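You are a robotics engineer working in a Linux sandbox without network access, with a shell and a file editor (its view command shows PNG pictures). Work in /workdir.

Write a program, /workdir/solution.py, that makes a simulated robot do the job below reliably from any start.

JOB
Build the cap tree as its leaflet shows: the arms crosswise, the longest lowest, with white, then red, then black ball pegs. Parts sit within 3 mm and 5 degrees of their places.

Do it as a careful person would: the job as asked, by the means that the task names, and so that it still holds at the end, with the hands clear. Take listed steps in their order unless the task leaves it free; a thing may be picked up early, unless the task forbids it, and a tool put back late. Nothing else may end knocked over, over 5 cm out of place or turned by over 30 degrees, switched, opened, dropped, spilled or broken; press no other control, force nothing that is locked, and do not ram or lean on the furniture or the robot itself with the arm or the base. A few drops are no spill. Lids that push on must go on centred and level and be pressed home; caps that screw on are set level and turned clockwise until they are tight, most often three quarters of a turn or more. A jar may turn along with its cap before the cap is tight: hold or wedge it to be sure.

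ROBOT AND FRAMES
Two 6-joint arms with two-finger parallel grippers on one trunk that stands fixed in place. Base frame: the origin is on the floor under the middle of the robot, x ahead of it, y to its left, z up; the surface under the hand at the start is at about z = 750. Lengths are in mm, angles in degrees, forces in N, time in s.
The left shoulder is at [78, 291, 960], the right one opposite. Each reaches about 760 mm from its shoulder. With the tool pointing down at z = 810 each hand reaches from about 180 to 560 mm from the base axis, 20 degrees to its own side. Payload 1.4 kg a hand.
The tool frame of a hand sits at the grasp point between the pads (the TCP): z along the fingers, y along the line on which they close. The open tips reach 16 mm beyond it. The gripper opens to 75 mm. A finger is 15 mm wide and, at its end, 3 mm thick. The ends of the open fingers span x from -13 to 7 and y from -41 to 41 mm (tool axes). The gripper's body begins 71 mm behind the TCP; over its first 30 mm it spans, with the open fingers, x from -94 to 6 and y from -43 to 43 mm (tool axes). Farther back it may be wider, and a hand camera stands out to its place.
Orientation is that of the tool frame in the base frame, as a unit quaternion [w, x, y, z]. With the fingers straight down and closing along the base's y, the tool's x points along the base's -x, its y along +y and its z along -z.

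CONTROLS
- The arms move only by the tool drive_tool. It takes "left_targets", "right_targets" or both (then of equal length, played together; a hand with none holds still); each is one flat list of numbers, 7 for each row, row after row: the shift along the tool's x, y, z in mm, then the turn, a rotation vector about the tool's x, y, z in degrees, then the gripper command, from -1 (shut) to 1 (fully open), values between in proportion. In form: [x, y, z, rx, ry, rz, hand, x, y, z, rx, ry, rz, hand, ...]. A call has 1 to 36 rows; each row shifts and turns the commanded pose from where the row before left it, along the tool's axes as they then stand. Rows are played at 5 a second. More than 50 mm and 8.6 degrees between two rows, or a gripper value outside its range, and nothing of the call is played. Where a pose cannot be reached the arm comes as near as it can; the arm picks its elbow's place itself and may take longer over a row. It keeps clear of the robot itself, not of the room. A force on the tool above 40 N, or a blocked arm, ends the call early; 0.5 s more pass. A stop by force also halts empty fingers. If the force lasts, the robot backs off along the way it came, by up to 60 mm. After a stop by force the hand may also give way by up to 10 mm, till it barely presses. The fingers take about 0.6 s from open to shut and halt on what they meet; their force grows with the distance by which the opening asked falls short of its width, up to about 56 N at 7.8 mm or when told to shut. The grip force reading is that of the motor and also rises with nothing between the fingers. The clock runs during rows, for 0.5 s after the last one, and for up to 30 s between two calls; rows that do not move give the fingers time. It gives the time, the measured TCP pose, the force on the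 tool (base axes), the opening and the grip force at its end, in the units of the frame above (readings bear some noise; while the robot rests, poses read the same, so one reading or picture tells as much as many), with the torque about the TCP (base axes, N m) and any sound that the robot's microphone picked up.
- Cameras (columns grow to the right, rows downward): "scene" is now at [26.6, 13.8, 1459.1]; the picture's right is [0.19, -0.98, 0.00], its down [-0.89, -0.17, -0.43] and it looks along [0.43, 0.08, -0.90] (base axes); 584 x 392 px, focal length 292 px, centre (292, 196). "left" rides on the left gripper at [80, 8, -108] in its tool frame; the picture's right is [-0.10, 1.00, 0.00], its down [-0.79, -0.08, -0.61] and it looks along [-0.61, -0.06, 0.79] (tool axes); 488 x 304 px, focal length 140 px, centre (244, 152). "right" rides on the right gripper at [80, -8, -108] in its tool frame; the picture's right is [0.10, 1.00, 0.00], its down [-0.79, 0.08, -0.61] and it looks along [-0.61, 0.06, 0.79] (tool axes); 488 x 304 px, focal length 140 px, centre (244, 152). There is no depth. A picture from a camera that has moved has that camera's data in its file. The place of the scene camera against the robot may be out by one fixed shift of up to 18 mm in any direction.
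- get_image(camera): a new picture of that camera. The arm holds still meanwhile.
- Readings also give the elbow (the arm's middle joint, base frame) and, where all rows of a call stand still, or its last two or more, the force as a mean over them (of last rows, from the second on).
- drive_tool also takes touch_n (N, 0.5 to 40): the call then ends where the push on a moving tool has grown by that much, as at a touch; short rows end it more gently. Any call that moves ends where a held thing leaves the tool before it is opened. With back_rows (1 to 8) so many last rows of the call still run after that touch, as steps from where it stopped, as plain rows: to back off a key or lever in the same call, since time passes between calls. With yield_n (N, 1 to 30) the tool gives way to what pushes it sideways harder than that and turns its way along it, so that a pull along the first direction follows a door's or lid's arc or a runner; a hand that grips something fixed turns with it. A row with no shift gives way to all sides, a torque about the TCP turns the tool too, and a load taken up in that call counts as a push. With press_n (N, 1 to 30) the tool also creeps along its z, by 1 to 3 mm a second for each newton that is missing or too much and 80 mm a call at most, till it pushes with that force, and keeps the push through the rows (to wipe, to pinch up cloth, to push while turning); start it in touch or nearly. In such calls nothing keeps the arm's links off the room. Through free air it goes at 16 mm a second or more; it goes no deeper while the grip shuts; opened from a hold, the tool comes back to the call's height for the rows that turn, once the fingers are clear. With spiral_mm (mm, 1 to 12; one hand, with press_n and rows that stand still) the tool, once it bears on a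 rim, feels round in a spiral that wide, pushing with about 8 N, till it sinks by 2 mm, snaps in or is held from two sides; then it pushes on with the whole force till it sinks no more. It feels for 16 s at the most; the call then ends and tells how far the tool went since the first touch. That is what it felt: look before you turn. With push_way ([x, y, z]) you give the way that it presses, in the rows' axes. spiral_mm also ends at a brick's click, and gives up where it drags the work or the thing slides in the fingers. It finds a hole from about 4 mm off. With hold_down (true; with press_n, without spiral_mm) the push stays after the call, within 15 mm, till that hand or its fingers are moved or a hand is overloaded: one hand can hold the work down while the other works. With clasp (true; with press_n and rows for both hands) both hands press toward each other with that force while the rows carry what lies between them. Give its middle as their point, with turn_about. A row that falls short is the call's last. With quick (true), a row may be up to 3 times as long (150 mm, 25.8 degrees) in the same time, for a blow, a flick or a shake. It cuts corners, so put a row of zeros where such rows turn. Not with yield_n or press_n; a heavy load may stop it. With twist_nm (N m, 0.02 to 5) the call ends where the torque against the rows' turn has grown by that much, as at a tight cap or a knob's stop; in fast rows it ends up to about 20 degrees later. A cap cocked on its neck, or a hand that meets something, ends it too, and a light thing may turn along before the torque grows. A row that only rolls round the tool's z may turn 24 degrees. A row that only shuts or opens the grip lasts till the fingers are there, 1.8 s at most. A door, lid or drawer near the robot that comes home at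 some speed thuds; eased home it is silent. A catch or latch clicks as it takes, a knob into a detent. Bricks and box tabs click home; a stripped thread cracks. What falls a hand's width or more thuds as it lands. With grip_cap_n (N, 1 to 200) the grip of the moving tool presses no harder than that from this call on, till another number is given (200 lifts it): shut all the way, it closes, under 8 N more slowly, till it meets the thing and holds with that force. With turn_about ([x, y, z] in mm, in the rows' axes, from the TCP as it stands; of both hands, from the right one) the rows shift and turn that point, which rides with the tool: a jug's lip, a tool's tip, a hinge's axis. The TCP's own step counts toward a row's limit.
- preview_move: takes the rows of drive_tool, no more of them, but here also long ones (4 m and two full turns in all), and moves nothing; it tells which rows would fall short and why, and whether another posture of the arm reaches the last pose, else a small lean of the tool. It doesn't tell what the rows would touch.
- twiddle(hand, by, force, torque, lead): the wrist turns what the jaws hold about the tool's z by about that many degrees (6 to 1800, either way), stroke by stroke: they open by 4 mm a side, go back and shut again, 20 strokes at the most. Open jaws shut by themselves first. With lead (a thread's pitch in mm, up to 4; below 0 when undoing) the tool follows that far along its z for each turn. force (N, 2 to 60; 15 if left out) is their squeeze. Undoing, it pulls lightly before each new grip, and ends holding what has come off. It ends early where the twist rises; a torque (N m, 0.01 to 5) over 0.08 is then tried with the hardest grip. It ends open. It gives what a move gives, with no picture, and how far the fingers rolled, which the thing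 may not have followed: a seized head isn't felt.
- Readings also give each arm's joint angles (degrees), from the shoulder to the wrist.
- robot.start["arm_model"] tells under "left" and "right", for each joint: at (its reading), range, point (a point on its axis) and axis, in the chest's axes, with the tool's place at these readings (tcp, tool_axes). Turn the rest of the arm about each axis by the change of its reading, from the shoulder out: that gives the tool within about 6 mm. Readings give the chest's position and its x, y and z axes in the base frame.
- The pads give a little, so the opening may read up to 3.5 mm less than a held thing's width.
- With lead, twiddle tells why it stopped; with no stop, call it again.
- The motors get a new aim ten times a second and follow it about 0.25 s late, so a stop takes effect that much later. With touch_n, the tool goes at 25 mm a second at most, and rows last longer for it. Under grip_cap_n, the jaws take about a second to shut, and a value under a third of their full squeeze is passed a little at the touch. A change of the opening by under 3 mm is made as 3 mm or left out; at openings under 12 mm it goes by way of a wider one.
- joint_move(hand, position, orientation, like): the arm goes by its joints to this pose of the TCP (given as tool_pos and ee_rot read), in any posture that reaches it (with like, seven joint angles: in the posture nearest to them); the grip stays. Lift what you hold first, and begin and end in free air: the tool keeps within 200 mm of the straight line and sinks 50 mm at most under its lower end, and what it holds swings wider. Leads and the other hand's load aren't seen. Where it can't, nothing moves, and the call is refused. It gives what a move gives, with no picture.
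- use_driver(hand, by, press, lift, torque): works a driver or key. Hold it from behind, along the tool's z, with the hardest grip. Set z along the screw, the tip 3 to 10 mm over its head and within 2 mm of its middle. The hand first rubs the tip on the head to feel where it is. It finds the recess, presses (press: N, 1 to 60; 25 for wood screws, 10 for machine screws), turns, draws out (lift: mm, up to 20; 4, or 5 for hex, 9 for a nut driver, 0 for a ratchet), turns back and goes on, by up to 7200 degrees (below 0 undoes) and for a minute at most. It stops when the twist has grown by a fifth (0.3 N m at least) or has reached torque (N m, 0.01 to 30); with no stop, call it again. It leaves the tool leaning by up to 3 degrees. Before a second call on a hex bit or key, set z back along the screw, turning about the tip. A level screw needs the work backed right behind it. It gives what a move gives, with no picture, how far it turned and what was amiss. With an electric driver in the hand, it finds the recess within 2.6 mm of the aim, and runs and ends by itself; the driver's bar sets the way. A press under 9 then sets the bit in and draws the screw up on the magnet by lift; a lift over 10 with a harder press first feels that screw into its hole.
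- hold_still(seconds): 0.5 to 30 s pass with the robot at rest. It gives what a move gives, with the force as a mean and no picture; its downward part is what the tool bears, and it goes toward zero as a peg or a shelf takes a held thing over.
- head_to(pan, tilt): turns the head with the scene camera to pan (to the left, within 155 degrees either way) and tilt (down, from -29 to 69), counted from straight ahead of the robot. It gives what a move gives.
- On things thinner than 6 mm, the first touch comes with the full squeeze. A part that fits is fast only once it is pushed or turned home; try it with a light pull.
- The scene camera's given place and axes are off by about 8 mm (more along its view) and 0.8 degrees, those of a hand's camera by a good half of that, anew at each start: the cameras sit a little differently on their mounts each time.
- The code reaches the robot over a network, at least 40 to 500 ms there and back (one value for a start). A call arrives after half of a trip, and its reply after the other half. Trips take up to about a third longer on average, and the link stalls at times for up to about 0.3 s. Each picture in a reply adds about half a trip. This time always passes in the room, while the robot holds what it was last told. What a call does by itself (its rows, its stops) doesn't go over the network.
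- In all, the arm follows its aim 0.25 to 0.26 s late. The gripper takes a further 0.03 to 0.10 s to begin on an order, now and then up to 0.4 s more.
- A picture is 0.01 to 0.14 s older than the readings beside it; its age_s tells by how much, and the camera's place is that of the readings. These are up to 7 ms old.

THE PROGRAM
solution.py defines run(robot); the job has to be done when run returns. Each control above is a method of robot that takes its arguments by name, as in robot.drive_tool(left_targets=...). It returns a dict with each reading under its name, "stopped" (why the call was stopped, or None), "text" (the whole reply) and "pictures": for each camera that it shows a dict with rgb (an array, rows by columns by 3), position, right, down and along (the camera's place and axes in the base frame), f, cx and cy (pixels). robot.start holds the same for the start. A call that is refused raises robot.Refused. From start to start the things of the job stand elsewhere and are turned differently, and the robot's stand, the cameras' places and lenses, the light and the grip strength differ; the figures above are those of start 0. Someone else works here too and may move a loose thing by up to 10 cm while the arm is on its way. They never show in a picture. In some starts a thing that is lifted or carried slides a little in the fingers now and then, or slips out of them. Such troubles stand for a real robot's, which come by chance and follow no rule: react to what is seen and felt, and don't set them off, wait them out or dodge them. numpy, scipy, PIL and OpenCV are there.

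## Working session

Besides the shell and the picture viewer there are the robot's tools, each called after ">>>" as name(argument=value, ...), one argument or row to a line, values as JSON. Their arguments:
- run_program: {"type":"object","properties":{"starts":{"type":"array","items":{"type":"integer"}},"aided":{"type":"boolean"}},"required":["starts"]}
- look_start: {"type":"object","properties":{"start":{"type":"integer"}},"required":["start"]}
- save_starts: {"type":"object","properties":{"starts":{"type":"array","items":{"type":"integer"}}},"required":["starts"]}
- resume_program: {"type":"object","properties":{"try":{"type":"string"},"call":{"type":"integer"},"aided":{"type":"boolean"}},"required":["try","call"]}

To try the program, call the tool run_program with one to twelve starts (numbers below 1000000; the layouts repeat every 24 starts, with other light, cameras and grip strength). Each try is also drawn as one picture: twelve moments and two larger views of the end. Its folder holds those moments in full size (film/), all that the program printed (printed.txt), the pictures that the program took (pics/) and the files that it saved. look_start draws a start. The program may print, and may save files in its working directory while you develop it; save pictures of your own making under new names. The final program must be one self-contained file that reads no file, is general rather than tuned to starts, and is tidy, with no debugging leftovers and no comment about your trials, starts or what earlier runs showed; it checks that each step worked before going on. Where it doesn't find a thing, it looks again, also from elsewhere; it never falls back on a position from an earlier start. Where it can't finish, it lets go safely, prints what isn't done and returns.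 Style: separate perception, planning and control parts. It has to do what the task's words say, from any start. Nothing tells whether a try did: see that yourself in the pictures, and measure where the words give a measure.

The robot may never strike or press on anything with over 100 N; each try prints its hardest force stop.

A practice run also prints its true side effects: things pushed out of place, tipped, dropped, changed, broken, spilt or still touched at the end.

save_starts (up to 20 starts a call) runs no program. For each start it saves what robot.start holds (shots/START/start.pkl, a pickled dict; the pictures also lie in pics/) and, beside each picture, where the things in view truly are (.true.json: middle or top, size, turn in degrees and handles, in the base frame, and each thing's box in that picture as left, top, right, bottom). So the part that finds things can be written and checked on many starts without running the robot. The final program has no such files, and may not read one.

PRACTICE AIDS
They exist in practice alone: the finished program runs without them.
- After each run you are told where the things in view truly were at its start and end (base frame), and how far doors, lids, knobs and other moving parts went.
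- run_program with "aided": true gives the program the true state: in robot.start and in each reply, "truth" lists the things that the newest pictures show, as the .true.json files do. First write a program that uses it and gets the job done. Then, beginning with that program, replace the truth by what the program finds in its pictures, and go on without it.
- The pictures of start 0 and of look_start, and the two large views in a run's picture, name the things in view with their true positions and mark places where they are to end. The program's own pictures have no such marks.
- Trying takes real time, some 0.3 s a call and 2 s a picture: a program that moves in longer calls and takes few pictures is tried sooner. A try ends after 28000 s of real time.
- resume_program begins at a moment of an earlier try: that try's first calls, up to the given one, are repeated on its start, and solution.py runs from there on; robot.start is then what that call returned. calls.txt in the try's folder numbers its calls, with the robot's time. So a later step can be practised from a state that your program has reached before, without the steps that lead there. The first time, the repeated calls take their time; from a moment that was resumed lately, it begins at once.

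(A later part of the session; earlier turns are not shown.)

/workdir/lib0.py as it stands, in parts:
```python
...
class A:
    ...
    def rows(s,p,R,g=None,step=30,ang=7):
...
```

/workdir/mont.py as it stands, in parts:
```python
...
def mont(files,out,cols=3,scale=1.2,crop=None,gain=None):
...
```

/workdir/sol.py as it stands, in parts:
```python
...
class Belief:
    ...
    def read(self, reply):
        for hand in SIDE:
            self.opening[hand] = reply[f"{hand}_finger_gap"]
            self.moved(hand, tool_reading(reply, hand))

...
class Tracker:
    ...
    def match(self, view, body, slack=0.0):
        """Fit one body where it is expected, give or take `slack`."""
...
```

```bash
cd /workdir && for s in 22 2; do echo == $s; awk '/MOVE white peg/{n++} n>='$([ $s = 22 ] && echo 2 || echo 1)'' runs/020_start$s/log.txt | grep -v "^play\|recapture\|^look" | head -62 | cut -c1-190; done
```

```text
== 22
MOVE white peg [ 347.7 -100.3  802. ] left cost 0.5 direct griptilt 40 op 55 z [ 62.  18. -77.] [ 12. -63. -77.]
   confirm q0.72 c0.85 white peg [346.9 -99.6 802. ] tilt 0 err [-1.1 -0.3  0.5  0.   0.2]
   confirm q0.81 c0.58 white peg [346.2 -98.9 801.9] tilt 0 err [-1.4 -0.   0.4  0.   0.4]
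   held white peg [344.7 -96.  825.2] tilt 0 err [-1.4  0.2  0.7  0.  -0.2]
   in hand q0.82 c0.44 [ 0.5 -0.1 -0.3  0.8  0.1 -2.9] False
   watch white peg off [-2.  -1.2 59.7 -0.3 -0.6 -0. ] bt 1.8 true 1 relerr [-3.1  0.4  1.7  0.7 -2.6]
   in hand q0.77 c0.48 [ 0.6  0.3 -0.6  0.2  0.6 -2.4] False
   watch white peg off [-0.4 -1.1 24.1 -0.3 -0.2  0. ] bt 1.9 true 1 relerr [-3.3 -0.5  2.2  0.7 -2.3]
   in hand q0.70 c0.41 [ 0.3 -0.3 -0.7  0.6 -0.3 -1.6] False
   watch white peg off [-0.6 -0.5 16.2 -0.   0.5  0. ] bt 1.9 true 1 relerr [-3.2 -0.   1.4  0.7 -2.6]
   ready white peg off [ 0.3  0.8 16.3  0.1  0.  -0. ] bt 1.9 true 1 relerr [-3.6 -0.8  1.4  0.7 -2.9]
   probe white peg off [ 0.9 -0.4  9.2 -0.  -0.  -0. ] bt 1.9 true 2 relerr [-0.6 -1.8  1.3 -0.3 -2. ]
   in hand q0.76 c0.42 [ 0.8  0.4 -0.9  0.8 -0.3 -2.9] False
   watch white peg off [ 0.5  1.1 14.8  2.1 -0.7 -0.1] bt 2.3 true 2 relerr [-1.1 -0.5  1.5 -0.1 -2.4]
MISS white peg 0 0 0
   in hand q0.72 c0.38 [ 0.6  0.3 -1.1  0.9  0.3 -5. ] False
   watch white peg off [-0.6 -0.8 16.7 -0.2 -0.5  0. ] bt 1.2 true 0 relerr [-2.6 -1.7  2.1  0.2 -3.6]
   cross q0.00 c0.00 n0 angle 46 [0. 0. 0. 0. 0. 0.] False
   crossed white peg off [-0.4  0.3 15.8  1.3 -0.7 -0. ] bt 1.1 true 0 relerr [-3.4 -1.3  1.1  0.3 -2.5]
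   ready white peg off [ 0.4 -0.2 15.6  0.   0.1 -0. ] bt 1.1 true 0 relerr [-3.2 -2.2  1.   0.3 -2.9]
   probe white peg off [ 1.7  1.2  9.7 -0.  -0.1 -0. ] bt 1.1 true 2 relerr [-3.  -0.8  2.   0.3 -1.1]
   in hand q0.76 c0.42 [ 1.9  0.7 -0.5 -0.5  0.1  3.5] False
   watch white peg off [ 1.1  0.7 14.7  1.9 -1.1 -0. ] bt 2.6 true 2 relerr [-3.8 -1.5  1.8  0.5 -2.6]
MISS white peg 0 0 0
   in hand q0.78 c0.43 [ 2.1  0.9 -0.3 -0.8  1.9 -1. ] False
   watch white peg off [ 0.2  0.1 18.  -0.3 -0.7  0. ] bt 1.2 true 0 relerr [-4.7 -1.6  1.   0.7 -2.7]
   ready white peg off [ 0.3 -0.1 16.2  0.1  0.1 -0. ] bt 1.2 true 0 relerr [-4.2 -1.1  1.2  0.7 -2.9]
   probe white peg off [ 1.1  0.4  8.  -0.1 -0.5  0. ] bt 1.2 true 3 relerr [-2.4 -2.3  2.  -0.3  0.5]
   in hand q0.75 c0.42 [ 1.9  0.7 -0.3 -0.2  0.1  2.2] False
   watch white peg off [ 0.7  0.9 14.7  2.3 -1.7 -0. ] bt 3.2 true 3 relerr [-3.  -2.3  2.  -0.1 -1.5]
MISS white peg 0 0 0
   in hand q0.74 c0.44 [ 1.4  0.3 -0.2  0.3 -1.3  1.9] False
   watch white peg off [-2.3  0.9 16.7 -0.  -0.2 -0. ] bt 1.1 true 0 relerr [-5.1 -1.   1.9  1.1 -2.2]
   ready white peg off [-1.  -0.9 16.5 -0.   0.1  0. ] bt 1.1 true 0 relerr [-5.6 -0.8  0.7  1.1 -2.9]
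   probe white peg off [-1.3 -1.4  8.6 -0.  -0.1  0. ] bt 1.1 true 2 relerr [-6.  -0.4  1.9  1.1 -1.1]
   in hand q0.73 c0.40 [ 1.6  0.7 -0.1  0.2 -0.1  0.3] False
   watch white peg off [-0.8 -1.4 14.7  2.  -1.2 -0. ] bt 2.8 true 2 relerr [-5.6 -0.7  2.2  0.8 -2.8]
MISS white peg -1.80 0 0
   in hand q0.75 c0.42 [ 2.1  0.8 -0.1 -0.8  1.3  5.9] False
   watch white peg off [ 1.7 -0.4 17.3 -0.1 -0.6 -0. ] bt 1.3 true 0 relerr [-5.2 -1.3  1.3  1.  -2.6]
   ready white peg off [ 1.1  0.6 15.3  0.  -0.  -0. ] bt 1.3 true 0 relerr [-5.5 -0.3  2.3  1.  -3. ]
   probe white peg off [ 1.7  0.8  8.9  0.1 -0.  -0. ] bt 1.3 true 3 relerr [-2.5 -1.   1.8 -0.   0. ]
   in hand q0.78 c0.38 [ 2.2  0.7 -0.1 -0.4 -0.4  3.7] False
   watch white peg off [ 1.5  0.2 14.6  2.2 -1.2 -0. ] bt 3.0 true 3 relerr [-2.9 -2.   1.5 -0.1 -1.8]
MISS white peg 1.80 0 0
   in hand q0.78 c0.47 [ 2.4  1.  -0.1 -0.6  0.6  2.7] False
   watch white peg off [-1.5  2.1 17.6 -0.2 -0.1  0. ] bt 1.3 true 0 relerr [-3.7 -1.6  1.5  0.2 -3.1]
   ready white peg off [-0.4  2.7 16.1  0.1  0.1 -0. ] bt 1.3 true 0 relerr [-3.6 -1.1  1.   0.2 -2.8]
   probe white peg off [-0.5  1.3  9.1  0.1  0.1 -0. ] bt 1.3 true 2 relerr [-3.7 -2.6  2.1  0.2 -0.8]
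   in hand q0.77 c0.39 [ 2.2  0.9  0.1  0.1 -0.6  4.1] False
   watch white peg off [-0.   1.9 14.4  1.9 -0.8 -0.1] bt 2.7 true 2 relerr [-3.3 -2.2  2.2  0.1 -2.3]
MISS white peg 0 1.50 2
   in hand q0.77 c0.43 [ 1.8  0.6  0.1 -0.1 -1.   5.1] False
   watch white peg off [-0.6 -2.5 16.8 -0.5 -0.4  0. ] bt 1.3 true 0 relerr [-4.  -2.   0.8  0.2 -2.4]
   ready white peg off [ 1.  -1.  15.2  0.1  0.1 -0. ] bt 1.3 true 0 relerr [-4.2 -1.8  0.2  0.2 -2.9]
   probe white peg off [ 0.5 -1.7  7.3  0.  -0.4 -0. ] bt 1.3 true 3 relerr [-4.9 -2.5  1.3  0.2  0.6]
   in hand q0.71 c0.34 [ 1.6  0.4  0.2  0.7 -2.   2.9] False
   watch white peg off [ 0.9 -0.1 14.4  2.5 -1.4 -0. ] bt 3.1 true 3 relerr [-4.7 -2.4  1.8  0.1 -1.2]
MISS white peg 0 -1.50 -2
   in hand q0.77 c0.44 [ 3.2  1.2  0.2 -1.7  3.5  6.3] False
   watch white peg off [ 0.3  0.4 17.6 -0.2 -0.3  0. ] bt 1.3 true 0 relerr [-4.  -2.2  0.5  0.2 -2.3]
   cross q0.00 c0.00 n0 angle 45 [0. 0. 0. 0. 0. 0.] False
== 2
MOVE white peg [ 290.3 -233.5  792.1] left cost 1.7 direct griptilt 49 op 55 z [-22. -73. -65.] [ 67. -38. -64.]
   confirm q0.73 c0.76 white peg [ 290.3 -232.9  791.9] tilt 0 err [ 5.6 -5.3  0.4 -0.   0.8]
   confirm q0.85 c0.37 white peg [ 290.7 -232.7  791.9] tilt 0 err [ 5.6 -5.3  0.4 -0.   0.8]
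   held white peg [ 289.3 -232.4  815.4] tilt 1 err [ 5.5 -5.3 -0.1 -0.  -1.3]
   in hand q0.71 c0.48 [-0.5  0.6  0.8  1.2 -1.5 -5. ] False
   watch white peg off [-3.5 -2.4 60.8  0.4  0.1 -0. ] bt 1.1 true 0 relerr [-2.5 -0.6  1.2 -1.5 -3.4]
   in hand q0.74 c0.44 [-0.6  0.6  0.5  1.4 -0.7 -8.9] False
   watch white peg off [ 0.2  0.7 21.1 -0.3  0.3 -0. ] bt 0.9 true 0 relerr [-2.6  0.7  1.6 -1.6 -2.7]
   in hand q0.70 c0.38 [-0.4  0.5  0.5  1.3 -1.3 -5.5] False
   watch white peg off [ 0.5  1.1 17.1 -0.3 -0.   0. ] bt 0.8 true 0 relerr [-2.5  0.1  0.5 -1.6 -2.7]
   ready white peg off [-1.2  0.4 13.5 -0.1  0.4 -0. ] bt 0.8 true 0 relerr [-3.   0.3  2.  -1.6 -2.8]
   probe white peg off [ 0.3 -0.4 10.2 -0.2 -0.3  0. ] bt 0.8 true 1 relerr [-3.9 -0.5  0.6 -1.6 -2.8]
MISS white peg 0 0 0
   in hand q0.68 c0.37 [ -0.1   0.3   0.3   1.9  -1.3 -12.1] False
   watch white peg off [ 0.3  1.4 17.4 -0.2  0.1  0. ] bt 0.3 true 0 relerr [-2.6 -0.1  1.1 -1.5 -4.2]
   cross q0.66 c0.01 n4 angle 99 [ 1.5 -1.3 -1.5 -1.2 -1.   4. ] False
   crossed white peg off [ 2.2  2.8 17.7  1.8 -2.6 -0. ] bt 0.1 true 0 relerr [-2.2  0.3  1.2 -1.4 -0.8]
   ready white peg off [-0.4 -0.6 13.4  0.1 -0.1 -0. ] bt 0.1 true 1 relerr [-1.5  1.9  1.9 -1.4  0.1]
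   probe white peg off [ 0.  -0.2 10.1 -0.1 -0.1 -0. ] bt 0.1 true 2 relerr [-1.   2.3  0.6 -1.4  1.1]
MISS white peg 0 0 0
   in hand q0.73 c0.36 [-0.1 -0.1 -0.   0.6 -0.1 -5.8] False
   watch white peg off [-0.4 -0.4 17.1  0.   0.1  0. ] bt 0.4 true 0 relerr [-2.3 -0.2  1.7 -1.6 -1. ]
   ready white peg off [ 0.5 -0.8 19.2 -0.2 -0.2 -0. ] bt 0.4 true 0 relerr [-2.6  0.6  1.8 -1.6 -1.1]
   probe white peg off [-0.6 -0.4  7.2 -0.1  0.2  0. ] bt 0.4 true 3 relerr [-2.5  0.9  1.8 -1.6  2. ]
   in hand q0.73 c0.39 [ 0.2  0.3 -0.1  1.6  2.7 -5.5] False
   watch white peg off [-0.3 -0.1 13.3  0.2 -2.4 -0. ] bt 2.4 true 3 relerr [-2.6  1.2  1.7 -1.4 -0.1]
MISS white peg 0 0 0
   in hand q0.73 c0.46 [-0.2 -0.2  0.1  0.7 -0.8 -6.8] False
   watch white peg off [-1.8  0.7 17.2  0.   0.3  0. ] bt 0.3 true 0 relerr [-1.7  1.   1.9 -1.3 -0.9]
   ready white peg off [-1.   1.  14.8 -0.2 -0.3 -0. ] bt 0.3 true 0 relerr [-2.2  1.5  2.5 -1.3 -0.9]
   probe white peg off [-2.2  0.3 10.3 -0.2 -0.3 -0. ] bt 0.3 true 1 relerr [-2.4  0.8  1.  -1.3  0.1]
MISS white peg -1.80 0 0
   in hand q0.68 c0.40 [ 0.2 -0.1 -0.   0.3 -0.2 -4. ] False
   watch white peg off [ 1.6 -0.6 15.7  0.1  0.5  0. ] bt 0.3 true 0 relerr [-2.2  0.7  1.1 -1.3 -0.7]
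   ready white peg off [ 1.9 -0.3 16.  -0.1 -0.  -0. ] bt 0.3 true 0 relerr [-2.1  1.   2.4 -1.3 -1.1]
   probe white peg off [ 2.4 -1.9  9.3 -0.1 -0.3 -0. ] bt 0.3 true 2 relerr [-3.8  0.5  2.7 -1.3  1. ]
   in hand q0.74 c0.52 [ 0.5 -0.  -0.1  0.5  0.3 -4. ] False
   watch white peg off [ 2.9 -0.8 14.4 -0.1 -2.6 -0. ] bt 2.2 true 2 relerr [-3.6  1.6  2.3 -1.2 -0.9]
MISS white peg 1.80 0 0
   in hand q0.77 c0.43 [ 0.4  0.2 -0.2 -0.  -0.2 -0.7] False
   watch white peg off [ 1.2  3.4 16.1  0.1 -0.1 -0. ] bt 0.4 true 0 relerr [-3.7  1.6  1.3 -0.9 -1. ]
   ready white peg off [ 1.6  1.9 16.3 -0.1  0.1  0. ] bt 0.4 true 0 relerr [-3.3  3.3  0.5 -0.9 -1.1]
   probe white peg off [ 0.9  0.7  8.2 -0.2 -0.1 -0. ] bt 0.4 true 3 relerr [-4.1  2.1  1.3 -0.9  1.8]
   in hand q0.71 c0.52 [ 0.5 -0.1 -0.   0.2 -0.8 -2.1] False
   watch white peg off [ 1.6  0.1 14.4 -0.1 -2.5 -0. ] bt 2.5 true 3 relerr [-3.8  1.5  1.7 -1.2 -0.2]
MISS white peg 0 1.50 2
   in hand q0.63 c0.48 [ 0.1 -0.2  0.   0.6 -0.4 -5.8] False
   watch white peg off [-0.8 -3.9 18.1 -0.2  0.1  0. ] bt 0.3 true 0 relerr [-3.7  1.6  1.3 -1.2 -1.1]
   ready white peg off [-0.3 -1.9 16.6 -0.  -0.2 -0. ] bt 0.3 true 0 relerr [-4.4  0.5  1.7 -1.2 -1. ]
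   probe white peg off [-0.2 -1.   8.3 -0.1 -0.4 -0. ] bt 0.3 true 3 relerr [-4.4  1.4  2.4 -1.2  2. ]
   in hand q0.66 c0.47 [ 0.4 -0.2 -0.   0.3 -0.8 -4.3] False
   watch white peg off [ 0.7 -0.3 14.3  0.1 -2.9 -0. ] bt 2.7 true 3 relerr [-3.9  2.1  2.1 -1.1 -0.4]
MISS white peg 0 -1.50 -2
   in hand q0.67 c0.46 [  0.8  -0.3  -0.1   0.9   0.3 -11.4] False
   watch white peg off [ 0.   1.4 14.5  0.1  0.  -0. ] bt 0.6 true 1 relerr [-2.7  0.7  1.6 -1.   0.1]
   cross q0.37 c0.02 n6 angle 98 [ 0.5 -0.2 -0.1  0.5 -0.1  1.7] False
   crossed white peg off [-3.   4.8 14.4  4.5  5.  -0. ] bt 0.5 true 0 relerr [-3.1  2.9  0.3 -0.9  5.7]
   ready white peg off [ 0.8 -0.2 16.4 -0.3 -0.3  0. ] bt 0.5 true 0 relerr [-4.2  2.4  0.6 -0.9 -6.2]
   probe white peg off [-0.7  0.2  8.9 -0.   0.2  0. ] bt 0.5 true 2 relerr [-4.4  1.7  1.  -0.9 -3.8]
   in hand q0.74 c0.40 [-0.5  0.2  0.1  0.3  1.  -2.3] False
   watch white peg off [ 0.3  0.5 13.5 -0.3 -1.6  0. ] bt 2.3 true 2 relerr [-3.6  2.1  1.3 -1.2 -5.6]
MISS white peg 0 0 0
```

```bash
cd /workdir && grep -h "cross q" runs/020_*/log.txt | awk '{print $2,$3,$4,$6}' | tr '\n' ';' | cut -c1-2500; echo; for s in 22 2 16 14; do grep -A2 "cross q" runs/020_start$s/log.txt | grep "^look" | awk '{print $2,$3}' | tr '\n' ' '; echo; done; cat mont.py
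```

```text
q0.96 c0.84 n36 64;q0.00 c0.50 n0 73;q0.61 c0.33 n3 74;q0.77 c0.28 n7 94;q0.93 c0.73 n10 55;q0.87 c0.34 n5 95;q0.78 c0.43 n5 95;q0.92 c0.75 n9 58;q0.00 c0.00 n0 89;q0.00 c0.00 n0 67;q0.59 c0.00 n3 99;q0.88 c0.13 n4 98;q0.00 c0.00 n0 75;q0.00 c0.00 n0 75;q0.77 c0.82 n30 108;q0.00 c0.00 n0 76;q0.00 c0.00 n0 75;q0.00 c0.00 n0 99;q0.89 c0.83 n21 64;q0.00 c0.02 n0 83;q0.83 c0.68 n38 120;q0.00 c0.00 n0 63;q0.00 c0.00 n0 125;q0.83 c0.21 n5 119;q0.95 c0.83 n42 63;q0.88 c0.84 n18 138;q0.85 c0.85 n19 136;q0.66 c0.01 n4 99;q0.37 c0.02 n6 98;q0.69 c0.15 n4 114;q0.59 c0.10 n6 119;q0.79 c0.62 n8 74;q0.00 c0.00 n0 69;q0.77 c0.38 n4 96;q0.85 c0.85 n37 111;q0.00 c0.00 n0 97;q0.71 c0.34 n8 90;q0.00 c0.00 n0 84;q0.00 c0.00 n0 103;q0.00 c0.00 n0 46;q0.00 c0.00 n0 45;q0.78 c0.11 n6 60;q0.00 c0.00 n0 60;q0.00 c0.00 n0 80;q0.64 c0.55 n7 71;q0.71 c0.74 n44 104;q0.70 c0.10 n4 87;q0.76 c0.74 n8 131;q0.00 c0.00 n0 118;q0.00 c0.00 n0 93;q0.81 c0.38 n6 139;q0.00 c0.01 n0 101;q0.00 c0.00 n0 51;q0.00 c0.00 n0 88;

54 right 68 right 87 right 106 right 132 left 150 left 160 left 
23 right 33 left 36 left 47 right 59 right 77 right 123 right 205 right 
21 right 41 right 55 right 67 left 81 left 100 right 120 left 134 left 170 left 
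28 right 54 left 68 left 88 right 108 right 120 left 134 left 163 left 189 right 
import cv2,numpy as np,sys,glob,os
def mont(files,out,cols=3,scale=1.2,crop=None,gain=None):
    ims=[]
    for f in files:
        i=cv2.imread(f) if isinstance(f,str) else f
        if crop: i=i[crop[1]:crop[3],crop[0]:crop[2]]
        g=gain or min(3,200/max(np.percentile(i,98),1))
        i=cv2.resize(np.clip(i*float(g),0,255).astype('uint8'),None,fx=scale,fy=scale,interpolation=cv2.INTER_CUBIC)
        if isinstance(f,str): cv2.putText(i,os.path.basename(f),(2,12),0,0.45,(0,255,255),1)
        ims.append(i)
    H=max(i.shape[0] for i in ims);W=max(i.shape[1] for i in ims)
    ims=[cv2.copyMakeBorder(i,0,H-i.shape[0],0,W-i.shape[1],0) for i in ims]
    while len(ims)%cols: ims.append(ims[0]*0)
    cv2.imwrite(out,np.vstack([np.hstack(ims[r:r+cols]) for r in range(0,len(ims),cols)]))
```

```bash
cd /workdir && python3 - <<'E'
from mont import *
mont(['runs/020_start22/o054_right.jpg','runs/020_start22/o053_left.jpg','runs/020_start2/o047_right.jpg','runs/020_start16/o041_right.jpg'],'m.png',2,0.8)
E
ls runs/020_start22/o05*; sed -n 1,261p src/c_vision.py
```

```text
runs/020_start22/o050_left.jpg
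runs/020_start22/o051_left.jpg
runs/020_start22/o052_left.jpg
runs/020_start22/o053_right.jpg
runs/020_start22/o054_right.jpg
runs/020_start22/o055_left.jpg
runs/020_start22/o056_left.jpg
runs/020_start22/o057_left.jpg
runs/020_start22/o058_left.jpg
runs/020_start22/o059_left.jpg
# =============================================================================
# Perception: fitting shapes to the edges in a picture
# =============================================================================

CLUTTER = 0.15
GAMMA = 2.2
# Colours against the board's, in logarithms of brightness, red over green and blue over green:
# how common they are, their mean, and the Cholesky factor of their scatter.
PALETTE = {
    "board": (1.0, (0.02, 0, 0), (0.2, -0.003, 0.017, 0.006, -0.01, 0.023)),
    "table": (1.0, (0.05, -0.09, 0.32), (0.23, 0, 0.02, 0, -0.008, 0.021)),
    "timber": (0.5, (-0.22, 0.12, -0.11), (0.26, -0.022, 0.028, 0.042, -0.032, 0.035)),
    "walnut": (0.3, (-0.56, 0.12, 0.05), (0.25, -0.035, 0.05, 0.035, -0.04, 0.038)),
    "white": (0.3, (0.24, -0.11, 0.2), (0.24, -0.013, 0.022, 0.026, -0.02, 0.026)),
    "red": (0.6, (-0.8, 0.98, 0.16), (0.3, -0.12, 0.2, 0.04, 0, 0.08)),
    "black": (0.3, (-1.03, -0.1, 0.32), (0.28, -0.02, 0.042, 0.012, -0.025, 0.057))}


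def colour_shares(tones, odds, unevenness=1.0):
    """How likely each of the tones is each colour of the palette, with these odds and this much light and shade."""
    shares = {}
    for name, (common, mean, factor) in PALETTE.items():
        L = np.zeros((3, 3))
        L[np.tril_indices(3)] = factor
        L[0, 0] *= unevenness
        z = (tones - np.float32(mean)) @ np.float32(np.linalg.inv(L).T)
        shares[name] = np.float32(common / np.linalg.det(L)) * odds.get(name, 1) / (1 + (z * z).sum(2) / 5) ** 4
    total = sum(shares.values()) + 1
    return {name: share / total for name, share in shares.items()}


def camera_pose(picture):
    u, _, v = np.linalg.svd(np.array([picture["right"], picture["down"], picture["along"]], float).T)
    return pose(u @ v, picture["position"])


class View:
    """A picture, the pose of its camera, and which of its pixels the robot leaves free."""

    def __init__(self, camera, picture):
        self.camera, self.T = camera, camera_pose(picture)
        self.f, self.middle = picture["f"], np.array([picture["cx"], picture["cy"]]) - 0.5
        rgb = np.asarray(picture["rgb"], np.float32)[..., :3]
        level = max(float(np.percentile(rgb, 75)), 10)
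        self.light = cv2.GaussianBlur((rgb / level) ** GAMMA, (0, 0), 0.6)
        r, g, b = np.moveaxis(np.log(level * self.light ** (1 / GAMMA) + 2.5), 2, 0)
        self.tones = np.dstack([(r + g + b) / 3, r - g, b - g])
        self.free = np.ones(rgb.shape[:2], np.uint8)
        self.shares, self.fits, self.bare, self.anchor = {}, {}, None, None

    def sort_colours(self, board_tone, board):
        """Make maps of the bare ground, and of how likely each pixel shows each colour of the palette.

        Sun and shade are told from the bare ground around each pixel, and taken out.
        """
        def haze(image):
            small = cv2.resize(image, None, fx=0.25, fy=0.25, interpolation=cv2.INTER_AREA)
            return cv2.resize(cv2.GaussianBlur(small, (0, 0), 7), self.free.shape[::-1])

        on_board = cv2.GaussianBlur(np.float32(self.depth_map([board]) > 0), (0, 0), 2)
        odds = {"board": np.minimum(2 * on_board, 1) + 0.002, "table": np.minimum(2 - 2 * on_board, 1) + 0.002}
        tones = cv2.GaussianBlur(self.tones, (0, 0), 0.6) - np.float32(board_tone)
        shares = colour_shares(tones, odds, 1.4)
        self.bare = shares["table"] + shares["board"] + 0.2 * on_board > 0.5
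        sure = {"board": shares["board"], "table": shares["table"] + np.minimum(shares["black"], 6 * shares["table"])}
        ground = {name: ((share > 0.8) * np.float32(self.free))[..., None] for name, share in sure.items()}
        light = haze(sum(share * (tones - np.float32(PALETTE[name][1])) for name, share in ground.items()))
        light /= haze(sum(ground.values()))[..., None] + 0.12
        self.shares = colour_shares(tones - light * np.float32([0.8, 1, 1]), odds)

    @property
    def eye(self):
        return self.T[:3, 3]

    def project(self, points):
        q = (points - self.eye) @ self.T[:3, :3]
        return q[..., :2] / np.maximum(q[..., 2:], 1e-3) * self.f + self.middle, q[..., 2]

    def ray(self, uv):
        d = (np.asarray(uv, float) - self.middle) / self.f
        return np.concatenate([d, np.ones(d.shape[:-1] + (1,))], -1) @ self.T[:3, :3].T

    def at_height(self, uv, z):
        d = self.ray(uv)
        return self.eye + d * ((z - self.eye[2]) / np.minimum(d[..., 2:], -1e-3))

    def sample(self, uv, image):
        """Values of a map of the picture's size at pixel places (..., 2); zero outside it."""
        count = uv.size // 2
        flat = np.zeros((count // 512 + 1, 512, 2), np.float32)
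        flat.reshape(-1, 2)[:count] = np.clip(uv.reshape(-1, 2), -9, 9999)
        values = cv2.remap(image, flat, None, cv2.INTER_LINEAR)
        return values.reshape((-1,) + image.shape[2:])[:count].reshape(uv.shape[:-1] + image.shape[2:])

    def paint(self, image, points, value, rim=3):
        """Fill the convex hull of the points."""
        uv, depth = self.project(points)
        if (depth > 10).sum() > 2:
            hull = cv2.convexHull(np.clip(uv[depth > 10], -3000, 3000).round().astype(np.int32))
            cv2.fillConvexPoly(image, hull, value)
            cv2.polylines(image, [hull], True, value, rim)

    def depth_map(self, bodies, rim=1):
        """Roughly how far each pixel is from the nearest of the bodies; zero where it shows none."""
        depths = np.zeros(self.free.shape, np.float32)
        hulls = [apply(body.T, hull) for body in bodies for hull in body.shape.hulls]
        for depth, k in sorted((-self.project(hull.mean(0))[1], k) for k, hull in enumerate(hulls)):
            self.paint(depths, hulls[k], max(-float(depth), 1), rim)
        return depths

    def mask_shape(self, shape, margin, unless):
        """Mask a fixed shape, but not where one of the bodies `unless` is in front of it."""
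        rows, columns = self.free.shape
        uv = np.stack(np.meshgrid(np.arange(columns // 4) * 4 + 1.5, np.arange(rows // 4) * 4 + 1.5), -1)
        depths = self.sample(uv, self.depth_map(unless, 17)).reshape(-1, 1)
        ends = self.eye + np.where(depths > 0, depths, 2000) * self.ray(uv).reshape(-1, 3)
        hidden = shape.blocks(ends, self.eye, -margin)
        self.free[cv2.resize(np.uint8(hidden).reshape(uv.shape[:2]), (columns, rows)) > 0] = 0

    def mask_spheres(self, centres, radii):
        uv, depth = self.project(centres)
        for p, d, r in zip(uv, depth, radii):
            if d > r and np.abs(p).max() < 3000:
                stretch = np.hypot(1, norm(p - self.middle) / self.f)
                cv2.circle(self.free, (int(p[0]), int(p[1])), int(self.f * r / d * stretch + 2), 0, -1)

    def sees(self, points, blockers=()):
        """Which points lie in the free part of the picture with none of the (shape, pose) before them."""
        uv, depth = self.project(points)
        ok = (depth > 15) & (uv > 3).all(1) & (uv < np.array(self.free.shape[::-1]) - 4).all(1)
        ok[ok] = self.free[uv[ok, 1].round().astype(int), uv[ok, 0].round().astype(int)] > 0
        for shape, T in blockers:
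            d, c = points[ok] - self.eye, apply(T, shape.centre) - self.eye
            t = np.clip(d @ c / np.maximum((d * d).sum(1), 1e-9), 0, 1)
            near = np.flatnonzero(ok)[norm(d * t[:, None] - c, axis=1) < shape.radius]
            if len(near):
                back = inv(T)
                ok[near] = ~shape.blocks(apply(back, points[near]), apply(back, self.eye))
        return ok

    def outline(self, things, blockers=()):
        """The visible pieces of the outlines of (shape, pose) things."""
        ends = [[apply(T, p) for p in shape.outline(apply(inv(T), self.eye), 6 / self.f)] for shape, T in things]
        a, b = np.vstack([e[0] for e in ends]), np.vstack([e[1] for e in ends])
        ok = self.sees((a + b) / 2, list(things) + list(blockers))
        return a[ok], b[ok]


class Edges:
    """Pieces of a model's outline laid over a picture, and the picture's edges beside each."""

    def __init__(self, view, starts, ends):
        along = view.project(ends)[0] - view.project(starts)[0]
        length = norm(along, axis=1)
        ok = (length > 1) & (length < 40)
        self.view, self.points, self.along = view, ((starts + ends) / 2)[ok], along[ok]
        self.uv = view.project(self.points)[0]
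        self.normal = (along[:, ::-1] * [-1, 1] / np.maximum(length, 1e-9)[:, None])[ok]
        self.weight = np.minimum(length[ok] / 6, 1)

    def jacobian(self, pivot):
        """Pixels that each piece moves along its normal for a twist about the pivot."""
        R = self.view.T[:3, :3]
        q = (self.points - self.view.eye) @ R
        g = np.c_[self.normal, -(self.normal * q[:, :2]).sum(1) / q[:, 2]] * self.view.f / q[:, 2:] @ R.T
        return np.c_[g, np.radians(np.cross(self.points - pivot, g))]

    def contrast(self, reach):
        """Offsets along the normals, and there the slope of the colour and its weight by brightness."""
        offsets = np.arange(-reach - 1.5, reach + 1.6, 0.5)
        grid = (self.uv[:, None, None] + np.linspace(-0.4, 0.4, 5)[:, None, None] * self.along[:, None, None]
                + offsets[:, None] * self.normal[:, None, None])
        inside = np.clip(grid, 0, np.array(self.view.free.shape[::-1]) - 1)
        light = self.view.sample(inside, self.view.light).mean(1)
        colour = 130 * light ** (1 / GAMMA)

        def slope(values):
            step = values[:, 4:] - values[:, :-4]
            grey = step.mean(2, keepdims=True)
            return np.sqrt(grey[..., 0] ** 2 + 3 * ((step - grey) ** 2).mean(2))

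        return offsets[2:-2], slope(light), slope(colour) * 2 / np.sqrt(colour[:, 2:-2].mean(2) + 20)

    def peaks(self, reach, keep):
        """Offsets and strengths (0 to 1) of the strongest edges beside each piece."""
        offsets, slope, contrast = self.contrast(reach)
        left, middle, right = slope[:, :-2], slope[:, 1:-1], slope[:, 2:]
        strength = np.where((middle > left) & (middle >= right), contrast[:, 1:-1], 0)
        place = offsets[1:-1] + (strength > 0) * 0.25 * (left - right) / np.minimum(left - 2 * middle + right, -1e-9)
        best = np.argsort(-strength, 1)[:, :keep]
        strength = np.take_along_axis(strength, best, 1) ** 2
        return np.take_along_axis(place, best, 1), strength / (strength + 1)


class Fit:
    """The motion that lays an outline onto the edges in some views, within a prior covariance.

    `outline(view, motion)` gives the visible pieces after that motion. The result is `motion` and
    its `twist` about the pivot, the views' `information` on it, and `quality`, the matched share.
    """

    def __init__(self, views, outline, pivot, prior, rounds=3):
        L, z = np.linalg.cholesky(prior + 1e-6 * np.eye(6)), np.zeros(6)
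        self.quality = self.size = self.score = self.surprise = 0.0
        self.twist, self.motion = np.zeros(6), np.eye(4)
        self.information, self.pull = np.zeros((6, 6)), np.zeros(6)
        for turn in range(rounds):
            edges = [Edges(view, *outline(view, twist(L @ z, pivot))) for view in views]
            weight = np.concatenate([e.weight for e in edges])
            if weight.sum() < 3:
                return
            J = np.vstack([e.jacobian(pivot + (L @ z)[:3]) for e in edges]) @ L
            z, curvature, match = self._solve(edges, weight, J, z, wide=turn == 0)
        back = np.linalg.inv(L)
        self.twist, self.motion = L @ z, twist(L @ z, pivot)
        self.information, self.pull = back.T @ curvature @ back, back.T @ (curvature @ z + z)
        self.size, self.surprise = weight.sum(), norm(z)
        self.quality = match @ weight / self.size
        self.score = np.log((CLUTTER + match) / (CLUTTER + 0.3)) @ weight - z @ z / 2

    def misfit(self, covariance):
        """How many deviations the fitted twist is from none at all, if this covariance is allowed for."""
        weighted = np.linalg.solve(np.eye(6) + self.information @ covariance, self.information @ self.twist)
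        return np.sqrt(max(self.twist @ weighted, 0))

    @staticmethod
    def _solve(edges, w, J, z, wide):
        scatter = np.percentile(norm(J, axis=1), 70) if wide else 0
        peaks = [e.peaks(np.ceil(np.clip(3 * scatter, 4, 45)), 8 if scatter > 2 else 3) for e in edges]
        place, strength = (np.vstack(part) for part in zip(*peaks))
        place = place + (J @ z)[:, None]

        def likeness(guesses, blur):
            return strength * np.exp(-0.5 * (((guesses @ J.T)[..., None] - place) / blur) ** 2)

        def merit(guesses, blur):
            return np.log(CLUTTER + likeness(guesses, blur).max(2)) @ w - 0.5 * (guesses ** 2).sum(1)

        guesses, blurs = z[None], [1.1, 0.9, 0.7, 0.6, 0.5, 0.5]
        if scatter > 0.8:
            blur = np.clip(scatter / 3, 1, 3)
            guesses = np.random.default_rng(0).normal(size=(int(np.clip(40 * scatter ** 2, 60, 1500)), 6))
            guesses[0] = z
            merits = np.concatenate([merit(part, blur) for part in np.array_split(guesses, 10)])
            guesses, blurs = guesses[np.argsort(-merits)[:20]], np.geomspace(blur, 0.6, 8)
        for blur in blurs:
            share = likeness(guesses, blur)
            share *= (w / blur ** 2)[:, None] / (CLUTTER + share.sum(2, keepdims=True))
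            curvature = (J.T * share.sum(2)[:, None]) @ J
            guesses = np.linalg.solve(curvature + np.eye(6), ((share * place).sum(2) @ J)[..., None])[..., 0]
        k = np.argmax(merit(guesses, 0.7))
        return guesses[k], curvature[k], likeness(guesses[k:k + 1], 0.7)[0].max(1)


def fit_things(views, things, pivot, prior, blockers=(), rounds=3):
    """Fit (shape, pose) things that move as one."""
    def outline(view, motion):
        return view.outline([(shape, motion @ T) for shape, T in things], blockers)

    return Fit(views, outline, pivot, prior, rounds)
[ WARN:0@0.060] global loadsave.cpp:275 findDecoder imread_('runs/020_start22/o053_left.jpg'): can't open/read file: check file path/integrity
Traceback (most recent call last):
  File "<stdin>", line 2, in <module>
  File "/workdir/mont.py", line 7, in mont
    g=gain or min(3,200/max(np.percentile(i,98),1))
                            ~~~~~~~~~~~~~^^^^^^
TypeError: unsupported operand type(s) for -: 'NoneType' and 'NoneType'
```

View /workdir/m.png

```text
The path /workdir/m.png does not exist. Please provide a valid path.
```

```bash
cd /workdir && python3 - <<'E'
from mont import *
mont(['runs/020_start22/o054_right.jpg','runs/020_start22/o052_left.jpg','runs/020_start2/o047_right.jpg','runs/020_start16/o041_right.jpg'],'m.png',2,0.8)
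E
sed -n 1,115p src/b_robot.py
```

```text
# =============================================================================
# Robot model
# =============================================================================

SIDE = {"left": 1, "right": -1}
SHOULDER = {hand: np.array([60.0, 300 * side, 960]) for hand, side in SIDE.items()}
DOWN = np.diag([-1.0, 1.0, -1.0])
JOINT_LOW = np.array([-148.0, -88, 2, -88, 2, -118])
JOINT_HIGH = np.array([173.0, 118, 175, 88, 178, 118])
UPPER_ARM, FOREARM, WRIST_DROP, TOOL_OFFSET = 264.0, np.array([245.0, 0, 60]), 74.0, np.array([-44, 0, -166.3])
FULL_OPENING = 75.0
CAMERA_PLACE = np.array([80.0, 0, -108])
# A finger from its tip backward: z, thickness, and x of its slanting edge (tool frame).
FINGER = np.array([[16, 2.6, -8], [8, 4.1, -16], [0, 5.5, -23], [-10, 7.2, -29.6], [-20, 11.3, -36],
                   [-32, 16.4, -48], [-44, 21.4, -66], [-55, 25, -98], [-71, 25, -98]])
FINGER_BACK = 6.4
CHEST = Shape([box(350, 850, 795, 850, -25)])
TRUNK = Shape(CHEST.solids + [cylinder(42, 850, 1500, 10)]
              + [cylinder(55, 850, 995, *SHOULDER[hand][:2]) for hand in SIDE])


def tool_axes(heading, tilt):
    """Tool orientation with the jaws level, leaning by `tilt` from straight down toward `heading`."""
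    return rot(heading * Z) @ rot(-tilt * Y) @ DOWN


def forward(hand, q):
    """Tool poses, joint places and joint axes for joint angles (..., 6)."""
    s, q = SIDE[hand], np.asarray(q, float)
    p = np.broadcast_to(SHOULDER[hand], q.shape[:-1] + (3,))
    R = np.broadcast_to(np.eye(3), q.shape[:-1] + (3, 3))
    places, axes = [], []
    links = [(2, -s, 0, 20 * X), (1, 1, 0, UPPER_ARM * Z), (1, 1, 90, FOREARM), (1, 1, 90, -WRIST_DROP * Z),
             (0, s, 90, 0 * Z), (2, s, 0, TOOL_OFFSET)]
    for k, (axis, sign, zero, link) in enumerate(links):
        places.append(p)
        axes.append(sign * R[..., axis])
        R = R @ spin(axis, sign * (q[..., k] - zero))
        p = p + R @ link
    return poses(R @ DOWN, p), np.stack(places, -2), np.stack(axes, -2)


def joint_margin(q):
    """Degrees left to the nearest joint limit or to the stretched elbow."""
    return np.minimum(np.minimum(q - JOINT_LOW, JOINT_HIGH - q).min(-1), (q[..., 2] - 24) / 2)


def inverse(hand, T):
    """Joint angles for tool poses (..., 4, 4); `joint_margin` is negative where there are none."""
    s, F = SIDE[hand], T[..., :3, :3] @ DOWN
    w = T[..., :3, 3] - F @ TOOL_OFFSET - SHOULDER[hand]
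    heading = np.degrees(np.arctan2(w[..., 1], w[..., 0]))
    F = spin(2, -heading) @ F
    pitch = np.arctan2(F[..., 0, 2], F[..., 2, 2])
    lean, roll = np.arcsin(np.clip(-F[..., 1, 2], -1, 1)), np.arctan2(F[..., 1, 0], F[..., 1, 1])
    r = np.hypot(w[..., 0], w[..., 1]) - 20 + WRIST_DROP * np.sin(pitch)
    z = w[..., 2] + WRIST_DROP * np.cos(pitch)
    fore = norm(FOREARM)
    bend = np.arccos(np.clip((r * r + z * z - UPPER_ARM ** 2 - fore ** 2) / (2 * UPPER_ARM * fore), -1, 1))
    shoulder = np.degrees(np.arctan2(r, z) - np.arctan2(fore * np.sin(bend), UPPER_ARM + fore * np.cos(bend)))
    elbow = np.degrees(bend + np.arctan2(FOREARM[2], FOREARM[0]))
    return np.stack([-s * heading, shoulder, elbow, np.degrees(pitch) + 180 - shoulder - elbow,
                     90 + s * np.degrees(lean), s * np.degrees(roll)], -1)


def finger_edges(opening):
    """Pieces of the fingers' contours as the hand's camera sees them (tool frame)."""
    z, thick = FINGER[:7, 0], FINGER[:7, 1]
    slant = [-10.3, -17.7, -23.4, -29.6, -35.9, -43.8, -52.8]
    starts, ends = [], []
    for s in (1, -1):
        outer = np.c_[np.full(7, FINGER_BACK), s * (opening / 2 + thick), z]
        inner = np.c_[slant, np.full(7, s * (opening / 2 + 1.2)), z]
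        for line in (outer, inner):
            middle = (line[:-1] + line[1:]) / 2
            starts += [line[:-1], middle]
            ends += [middle, line[1:]]
        starts.append([[FINGER_BACK, s * opening / 2, z[0]]])
        ends.append(outer[:1])
    return np.vstack(starts), np.vstack(ends)


def gripper_hulls(opening):
    """Convex point sets that cover the gripper (tool frame), for masking it in pictures."""
    hulls = [np.array(list(product((-98, 8), (-55, 55), (-58, -100))), float),
             np.array(list(product((-75, -12), (-32, 32), (-90, -165))), float)]
    for s, k in product((1, -1), range(len(FINGER) - 1)):
        hulls.append(np.array([(x, s * (opening / 2 + y), z) for z, thick, slant in FINGER[k:k + 2]
                               for x, y in ((FINGER_BACK, 0), (FINGER_BACK, thick), (slant, 1), (slant, thick))]))
    return hulls


def gripper_spheres(opening):
    """Spheres (x, y, z, radius) that stand for the gripper and its camera (tool frame)."""
    spheres = []
    for s, (z, thick, slant) in product((1, -1), [*FINGER[:-2], FINGER[-2:].mean(0)]):
        r = thick / 2
        for x in np.linspace(FINGER_BACK - r, slant + r, int((FINGER_BACK - slant) / max(8, 2 * r)) + 2):
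            spheres.append((x, s * (opening / 2 + r), min(z, FINGER[0, 0] - r), r))
    spheres += [(x, y, -85, 18) for x in (-79, -56, -32, -9) for y in (-29, 0, 29)]
    spheres += [(-44, 0, z, 33) for z in (-105, -135, -165)]
    spheres += [(x, 0, -121, 12) for x in (5, 25, 45, 65)] + [(88, y, -118, 17) for y in (-8, 8)]
    return np.array(spheres, float)


def link_spheres(places, axes):
    """Sphere centres and radii for the wrist and the links, from `forward`'s places and axes."""
    shoulder, elbow, wrist, knuckle = (places[..., k, :] for k in (1, 2, 3, 4))
    across = np.cross(axes[..., 3, :], wrist - knuckle) / WRIST_DROP
    centres = [wrist, knuckle + 55 * across + 0.1 * (wrist - knuckle), (wrist + knuckle) / 2 + 40 * across]
    centres += [elbow + t * (wrist - elbow) for t in (0, 0.25, 0.5, 0.75)]
    centres += [shoulder + t * (elbow - shoulder) for t in (0.33, 0.66)]
    return np.stack(centres, -2), np.array([45.0, 38, 40, 62, 58, 50, 45, 45, 50])
```

View /workdir/m.png

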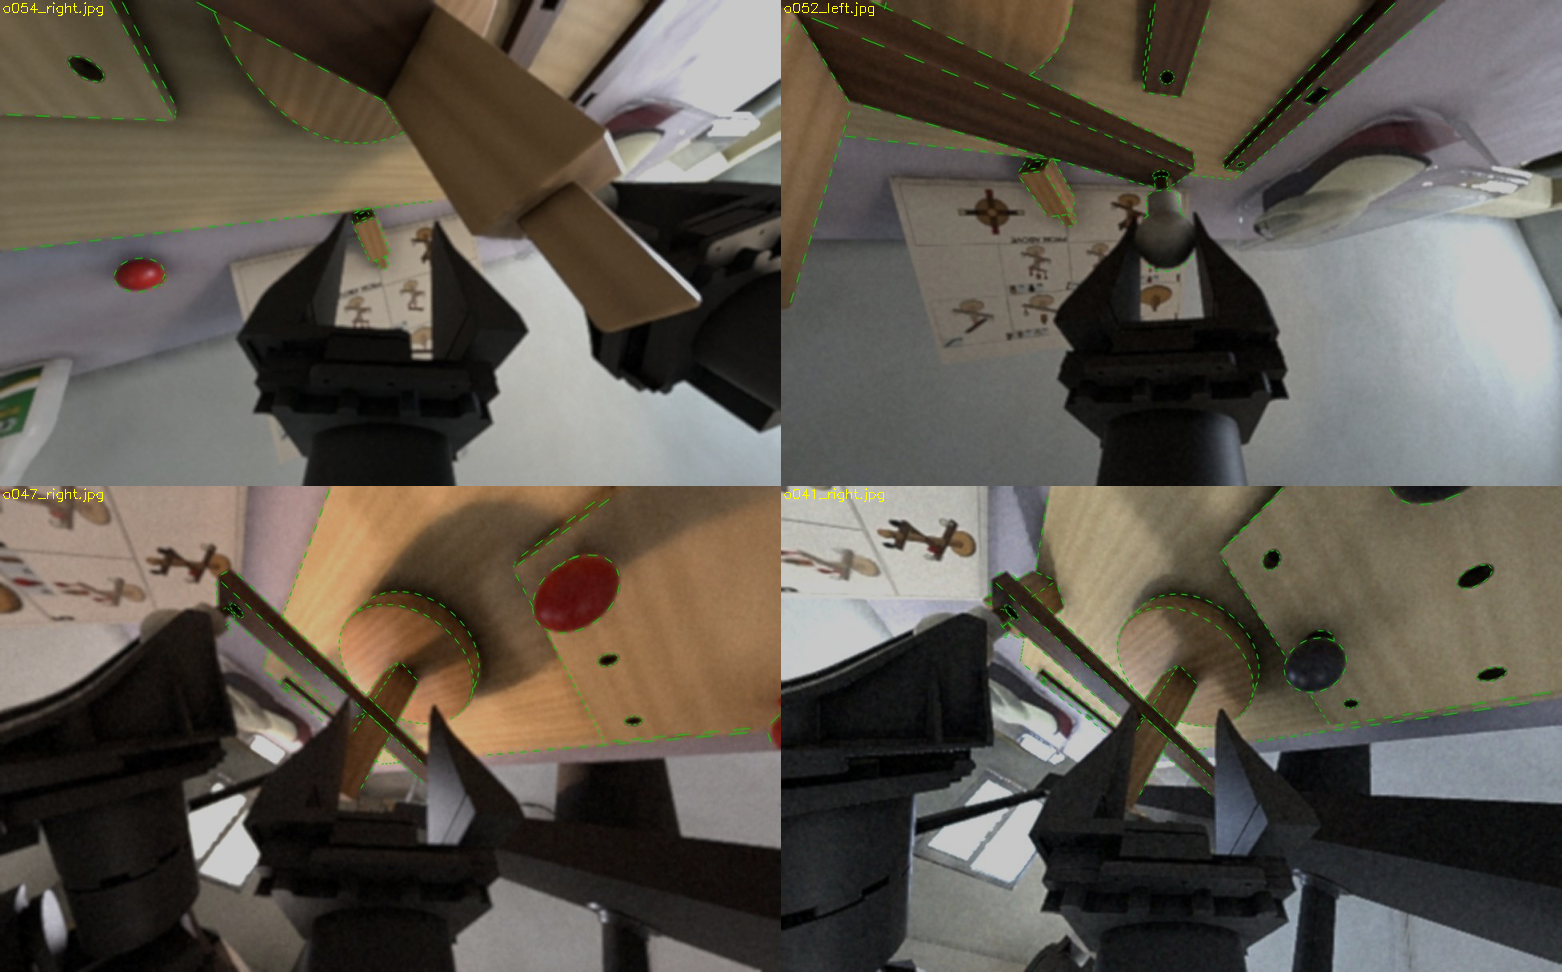

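```bash
cd /workdir && cat > t25.py <<'E'
import re,glob,sys,numpy as np,collections
np.set_printoptions(precision=1,suppress=True,linewidth=200)
D={'arm':32,'block':18,'top':18,'peg':13};out=collections.defaultdict(list)
def vec(s): return np.array(s.replace('[',' ').replace(']',' ').split(),float)
for f in sorted(sum((glob.glob('runs/%s_*/log.txt'%r) for r in sys.argv[1:]),[])):
    L=[l for l in open(f) if not re.match(r'play|look|\s+recapture|\s+in hand',l)]
    for i,l in enumerate(L):
        if l.startswith('MISS'):
            m=re.match(r'\s+(watch|probe) (.*) off (\[.*?\]) bt (\S+) true (\S+) relerr (\[.*\])',L[i-1])
            if m:
                k=m[2].split()[-1];o,e=vec(m[3]),vec(m[6]);out[m[2] if k in('peg','arm') else k,m[1]].append((o[2]-D[k],e[2],np.hypot(*e[:2]),np.hypot(*(o[:2]-e[:2]))))
for k,v in sorted(out.items()):
    v=np.array(v);t=v[:,0]-v[:,1]
    print(k,len(v),'believed z %.1f+-%.1f'%(v[:,0].mean(),v[:,0].std()),'err z %.1f+-%.1f'%(v[:,1].mean(),v[:,1].std()),'true z %.1f+-%.1f'%(t.mean(),t.std()),'corr %.2f'%np.corrcoef(v[:,0],v[:,1])[0,1],'|xy err| %.1f'%v[:,2].mean(),'true off %.1f'%v[:,3].mean())
E
python3 t25.py 016 017 020 2>/dev/null; cat t20.py
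```

```text
('black peg', 'watch') 27 believed z 1.6+-0.9 err z 1.0+-0.7 true z 0.7+-1.1 corr 0.08 |xy err| 2.4 true off 2.2
('block', 'probe') 17 believed z -2.0+-0.7 err z -0.4+-0.8 true z -1.6+-1.2 corr -0.36 |xy err| 2.0 true off 2.0
('block', 'watch') 8 believed z -2.5+-0.3 err z 0.2+-0.6 true z -2.7+-0.4 corr 0.68 |xy err| 1.3 true off 0.6
('long arm', 'probe') 25 believed z -2.1+-0.6 err z -2.1+-0.6 true z -0.0+-0.0 corr 1.00 |xy err| 2.8 true off 3.3
('long arm', 'watch') 1 believed z -2.4+-0.0 err z -0.4+-0.0 true z -2.0+-0.0 corr nan |xy err| 2.6 true off 1.0
('medium arm', 'probe') 13 believed z -1.3+-0.7 err z -1.3+-0.7 true z -0.0+-0.0 corr 1.00 |xy err| 3.3 true off 3.5
('red peg', 'probe') 1 believed z -2.6+-0.0 err z 0.8+-0.0 true z -3.4+-0.0 corr nan |xy err| 1.2 true off 0.8
('red peg', 'watch') 57 believed z 0.7+-1.9 err z 1.1+-1.1 true z -0.4+-1.4 corr 0.63 |xy err| 2.5 true off 2.5
('short arm', 'probe') 1 believed z -2.9+-0.0 err z 0.1+-0.0 true z -3.0+-0.0 corr nan |xy err| 0.9 true off 1.3
('short arm', 'watch') 1 believed z -1.4+-0.0 err z -1.4+-0.0 true z 0.0+-0.0 corr nan |xy err| 1.7 true off 1.6
('top', 'probe') 2 believed z -2.8+-0.2 err z -0.4+-0.6 true z -2.4+-0.4 corr 1.00 |xy err| 1.2 true off 1.1
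('white peg', 'probe') 22 believed z -2.1+-0.8 err z -0.3+-1.2 true z -1.9+-1.7 corr -0.50 |xy err| 3.1 true off 4.7
('white peg', 'watch') 144 believed z 0.7+-1.4 err z 1.1+-1.1 true z -0.4+-1.1 corr 0.64 |xy err| 2.5 true off 3.3
import re,glob,numpy as np,sys
from collections import defaultdict
np.set_printoptions(precision=1,suppress=True,linewidth=200)
vec=lambda s:np.array(s.split(),float)
D=defaultdict(list)
for f in sorted(sum((glob.glob('runs/%s_*/log.txt'%a) for a in sys.argv[1:]),[])):
    for part in open(f).read().split('\nMOVE ')[1:]:
        m=re.match(r'(.*?) \[.*griptilt (\d+).* z \[(.*?)\] \[(.*?)\]',part)
        if 'direct' not in part.split('\n')[0]: continue
        z=vec(m[4]);s=z[:2]/np.linalg.norm(z[:2]);c=np.array([-s[1],s[0]])
        R=re.findall(r'ready .*relerr \[(.*?)\]',part);H=re.findall(r'in hand .*?\[(.*?)\]',part);P=re.findall(r'probe .*? off \[(.*?)\]',part)
        if R and H:
            r,h,p=vec(R[0]),vec(H[0]),vec(P[-1]);D[m[1]].append([int(m[2]),r[:2]@s,r[:2]@c,r[2],h[:2]@s,p[:2]@s,len(P)-1,int(f.split('start')[1].split('/')[0])])
print('tilt along across z | fit-along | final-along misses')
for k,v in D.items():
    v=np.array(v);print(k,len(v),'mean',v.mean(0)[:7],'sd',v.std(0)[1:6],'first-try',(v[:,6]==0).mean().round(2))
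    if k=='white peg' and len(sys.argv)<4: print(v[v[:,0].argsort()])
```

```bash
cd /workdir && python3 - <<'E'
import re,glob,numpy as np
np.set_printoptions(precision=1,suppress=True,linewidth=200)
vec=lambda s:np.array(s.split(),float)
D={'arm':32,'block':18,'top':18,'peg':13};rows={}
for f in sorted(glob.glob('runs/01[67]_*/log.txt')+glob.glob('runs/020_*/log.txt')):
    L=open(f).read().split('\n')
    for i,l in enumerate(L):
        m=re.match(r'\s+probe (.*) off \[(.*?)\].*relerr \[(.*)\]',l)
        if not m: continue
        r=re.match(r'\s+ready (.*) off \[(.*?)\].*relerr \[(.*)\]',L[i-2]);p=[re.search(r'lag \[(.*?)\] F \[(.*?)\]',L[k]) for k in (i-3,i-1)]
        if not r or not all(p): continue
        k=m[1].split()[-1];nxt=next(x for x in L[i+1:] if x.startswith('MISS') or 'lower' in x)
        o,e,o0,e0=vec(m[2]),vec(m[3]),vec(r[2]),vec(r[3])
        rows.setdefault((k,nxt.startswith('MISS')),[]).append([o0[2]-D[k],o[2]-D[k],o[2]-D[k]-e[2],vec(p[0][1])[2],vec(p[1][1])[2],vec(p[0][2])[2],vec(p[1][2])[2],np.hypot(*(o-e)[:2]),o[5]-e[3]])
print('ready z, probe z, true z, lag before, lag after, Fz before, Fz after, true off, yaw')
for k,v in sorted(rows.items()):
    v=np.array(v);print(k,len(v),v.mean(0),v.std(0))
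    if k[0] in('block','top') and k[1]: print(v)
print(np.array(rows['arm',False])[np.argsort(-np.array(rows['arm',False])[:,1])[:12]])
E
```

```text
Traceback (most recent call last):
  File "<stdin>", line 14, in <module>
ValueError: operands could not be broadcast together with shapes (6,) (5,) 
```

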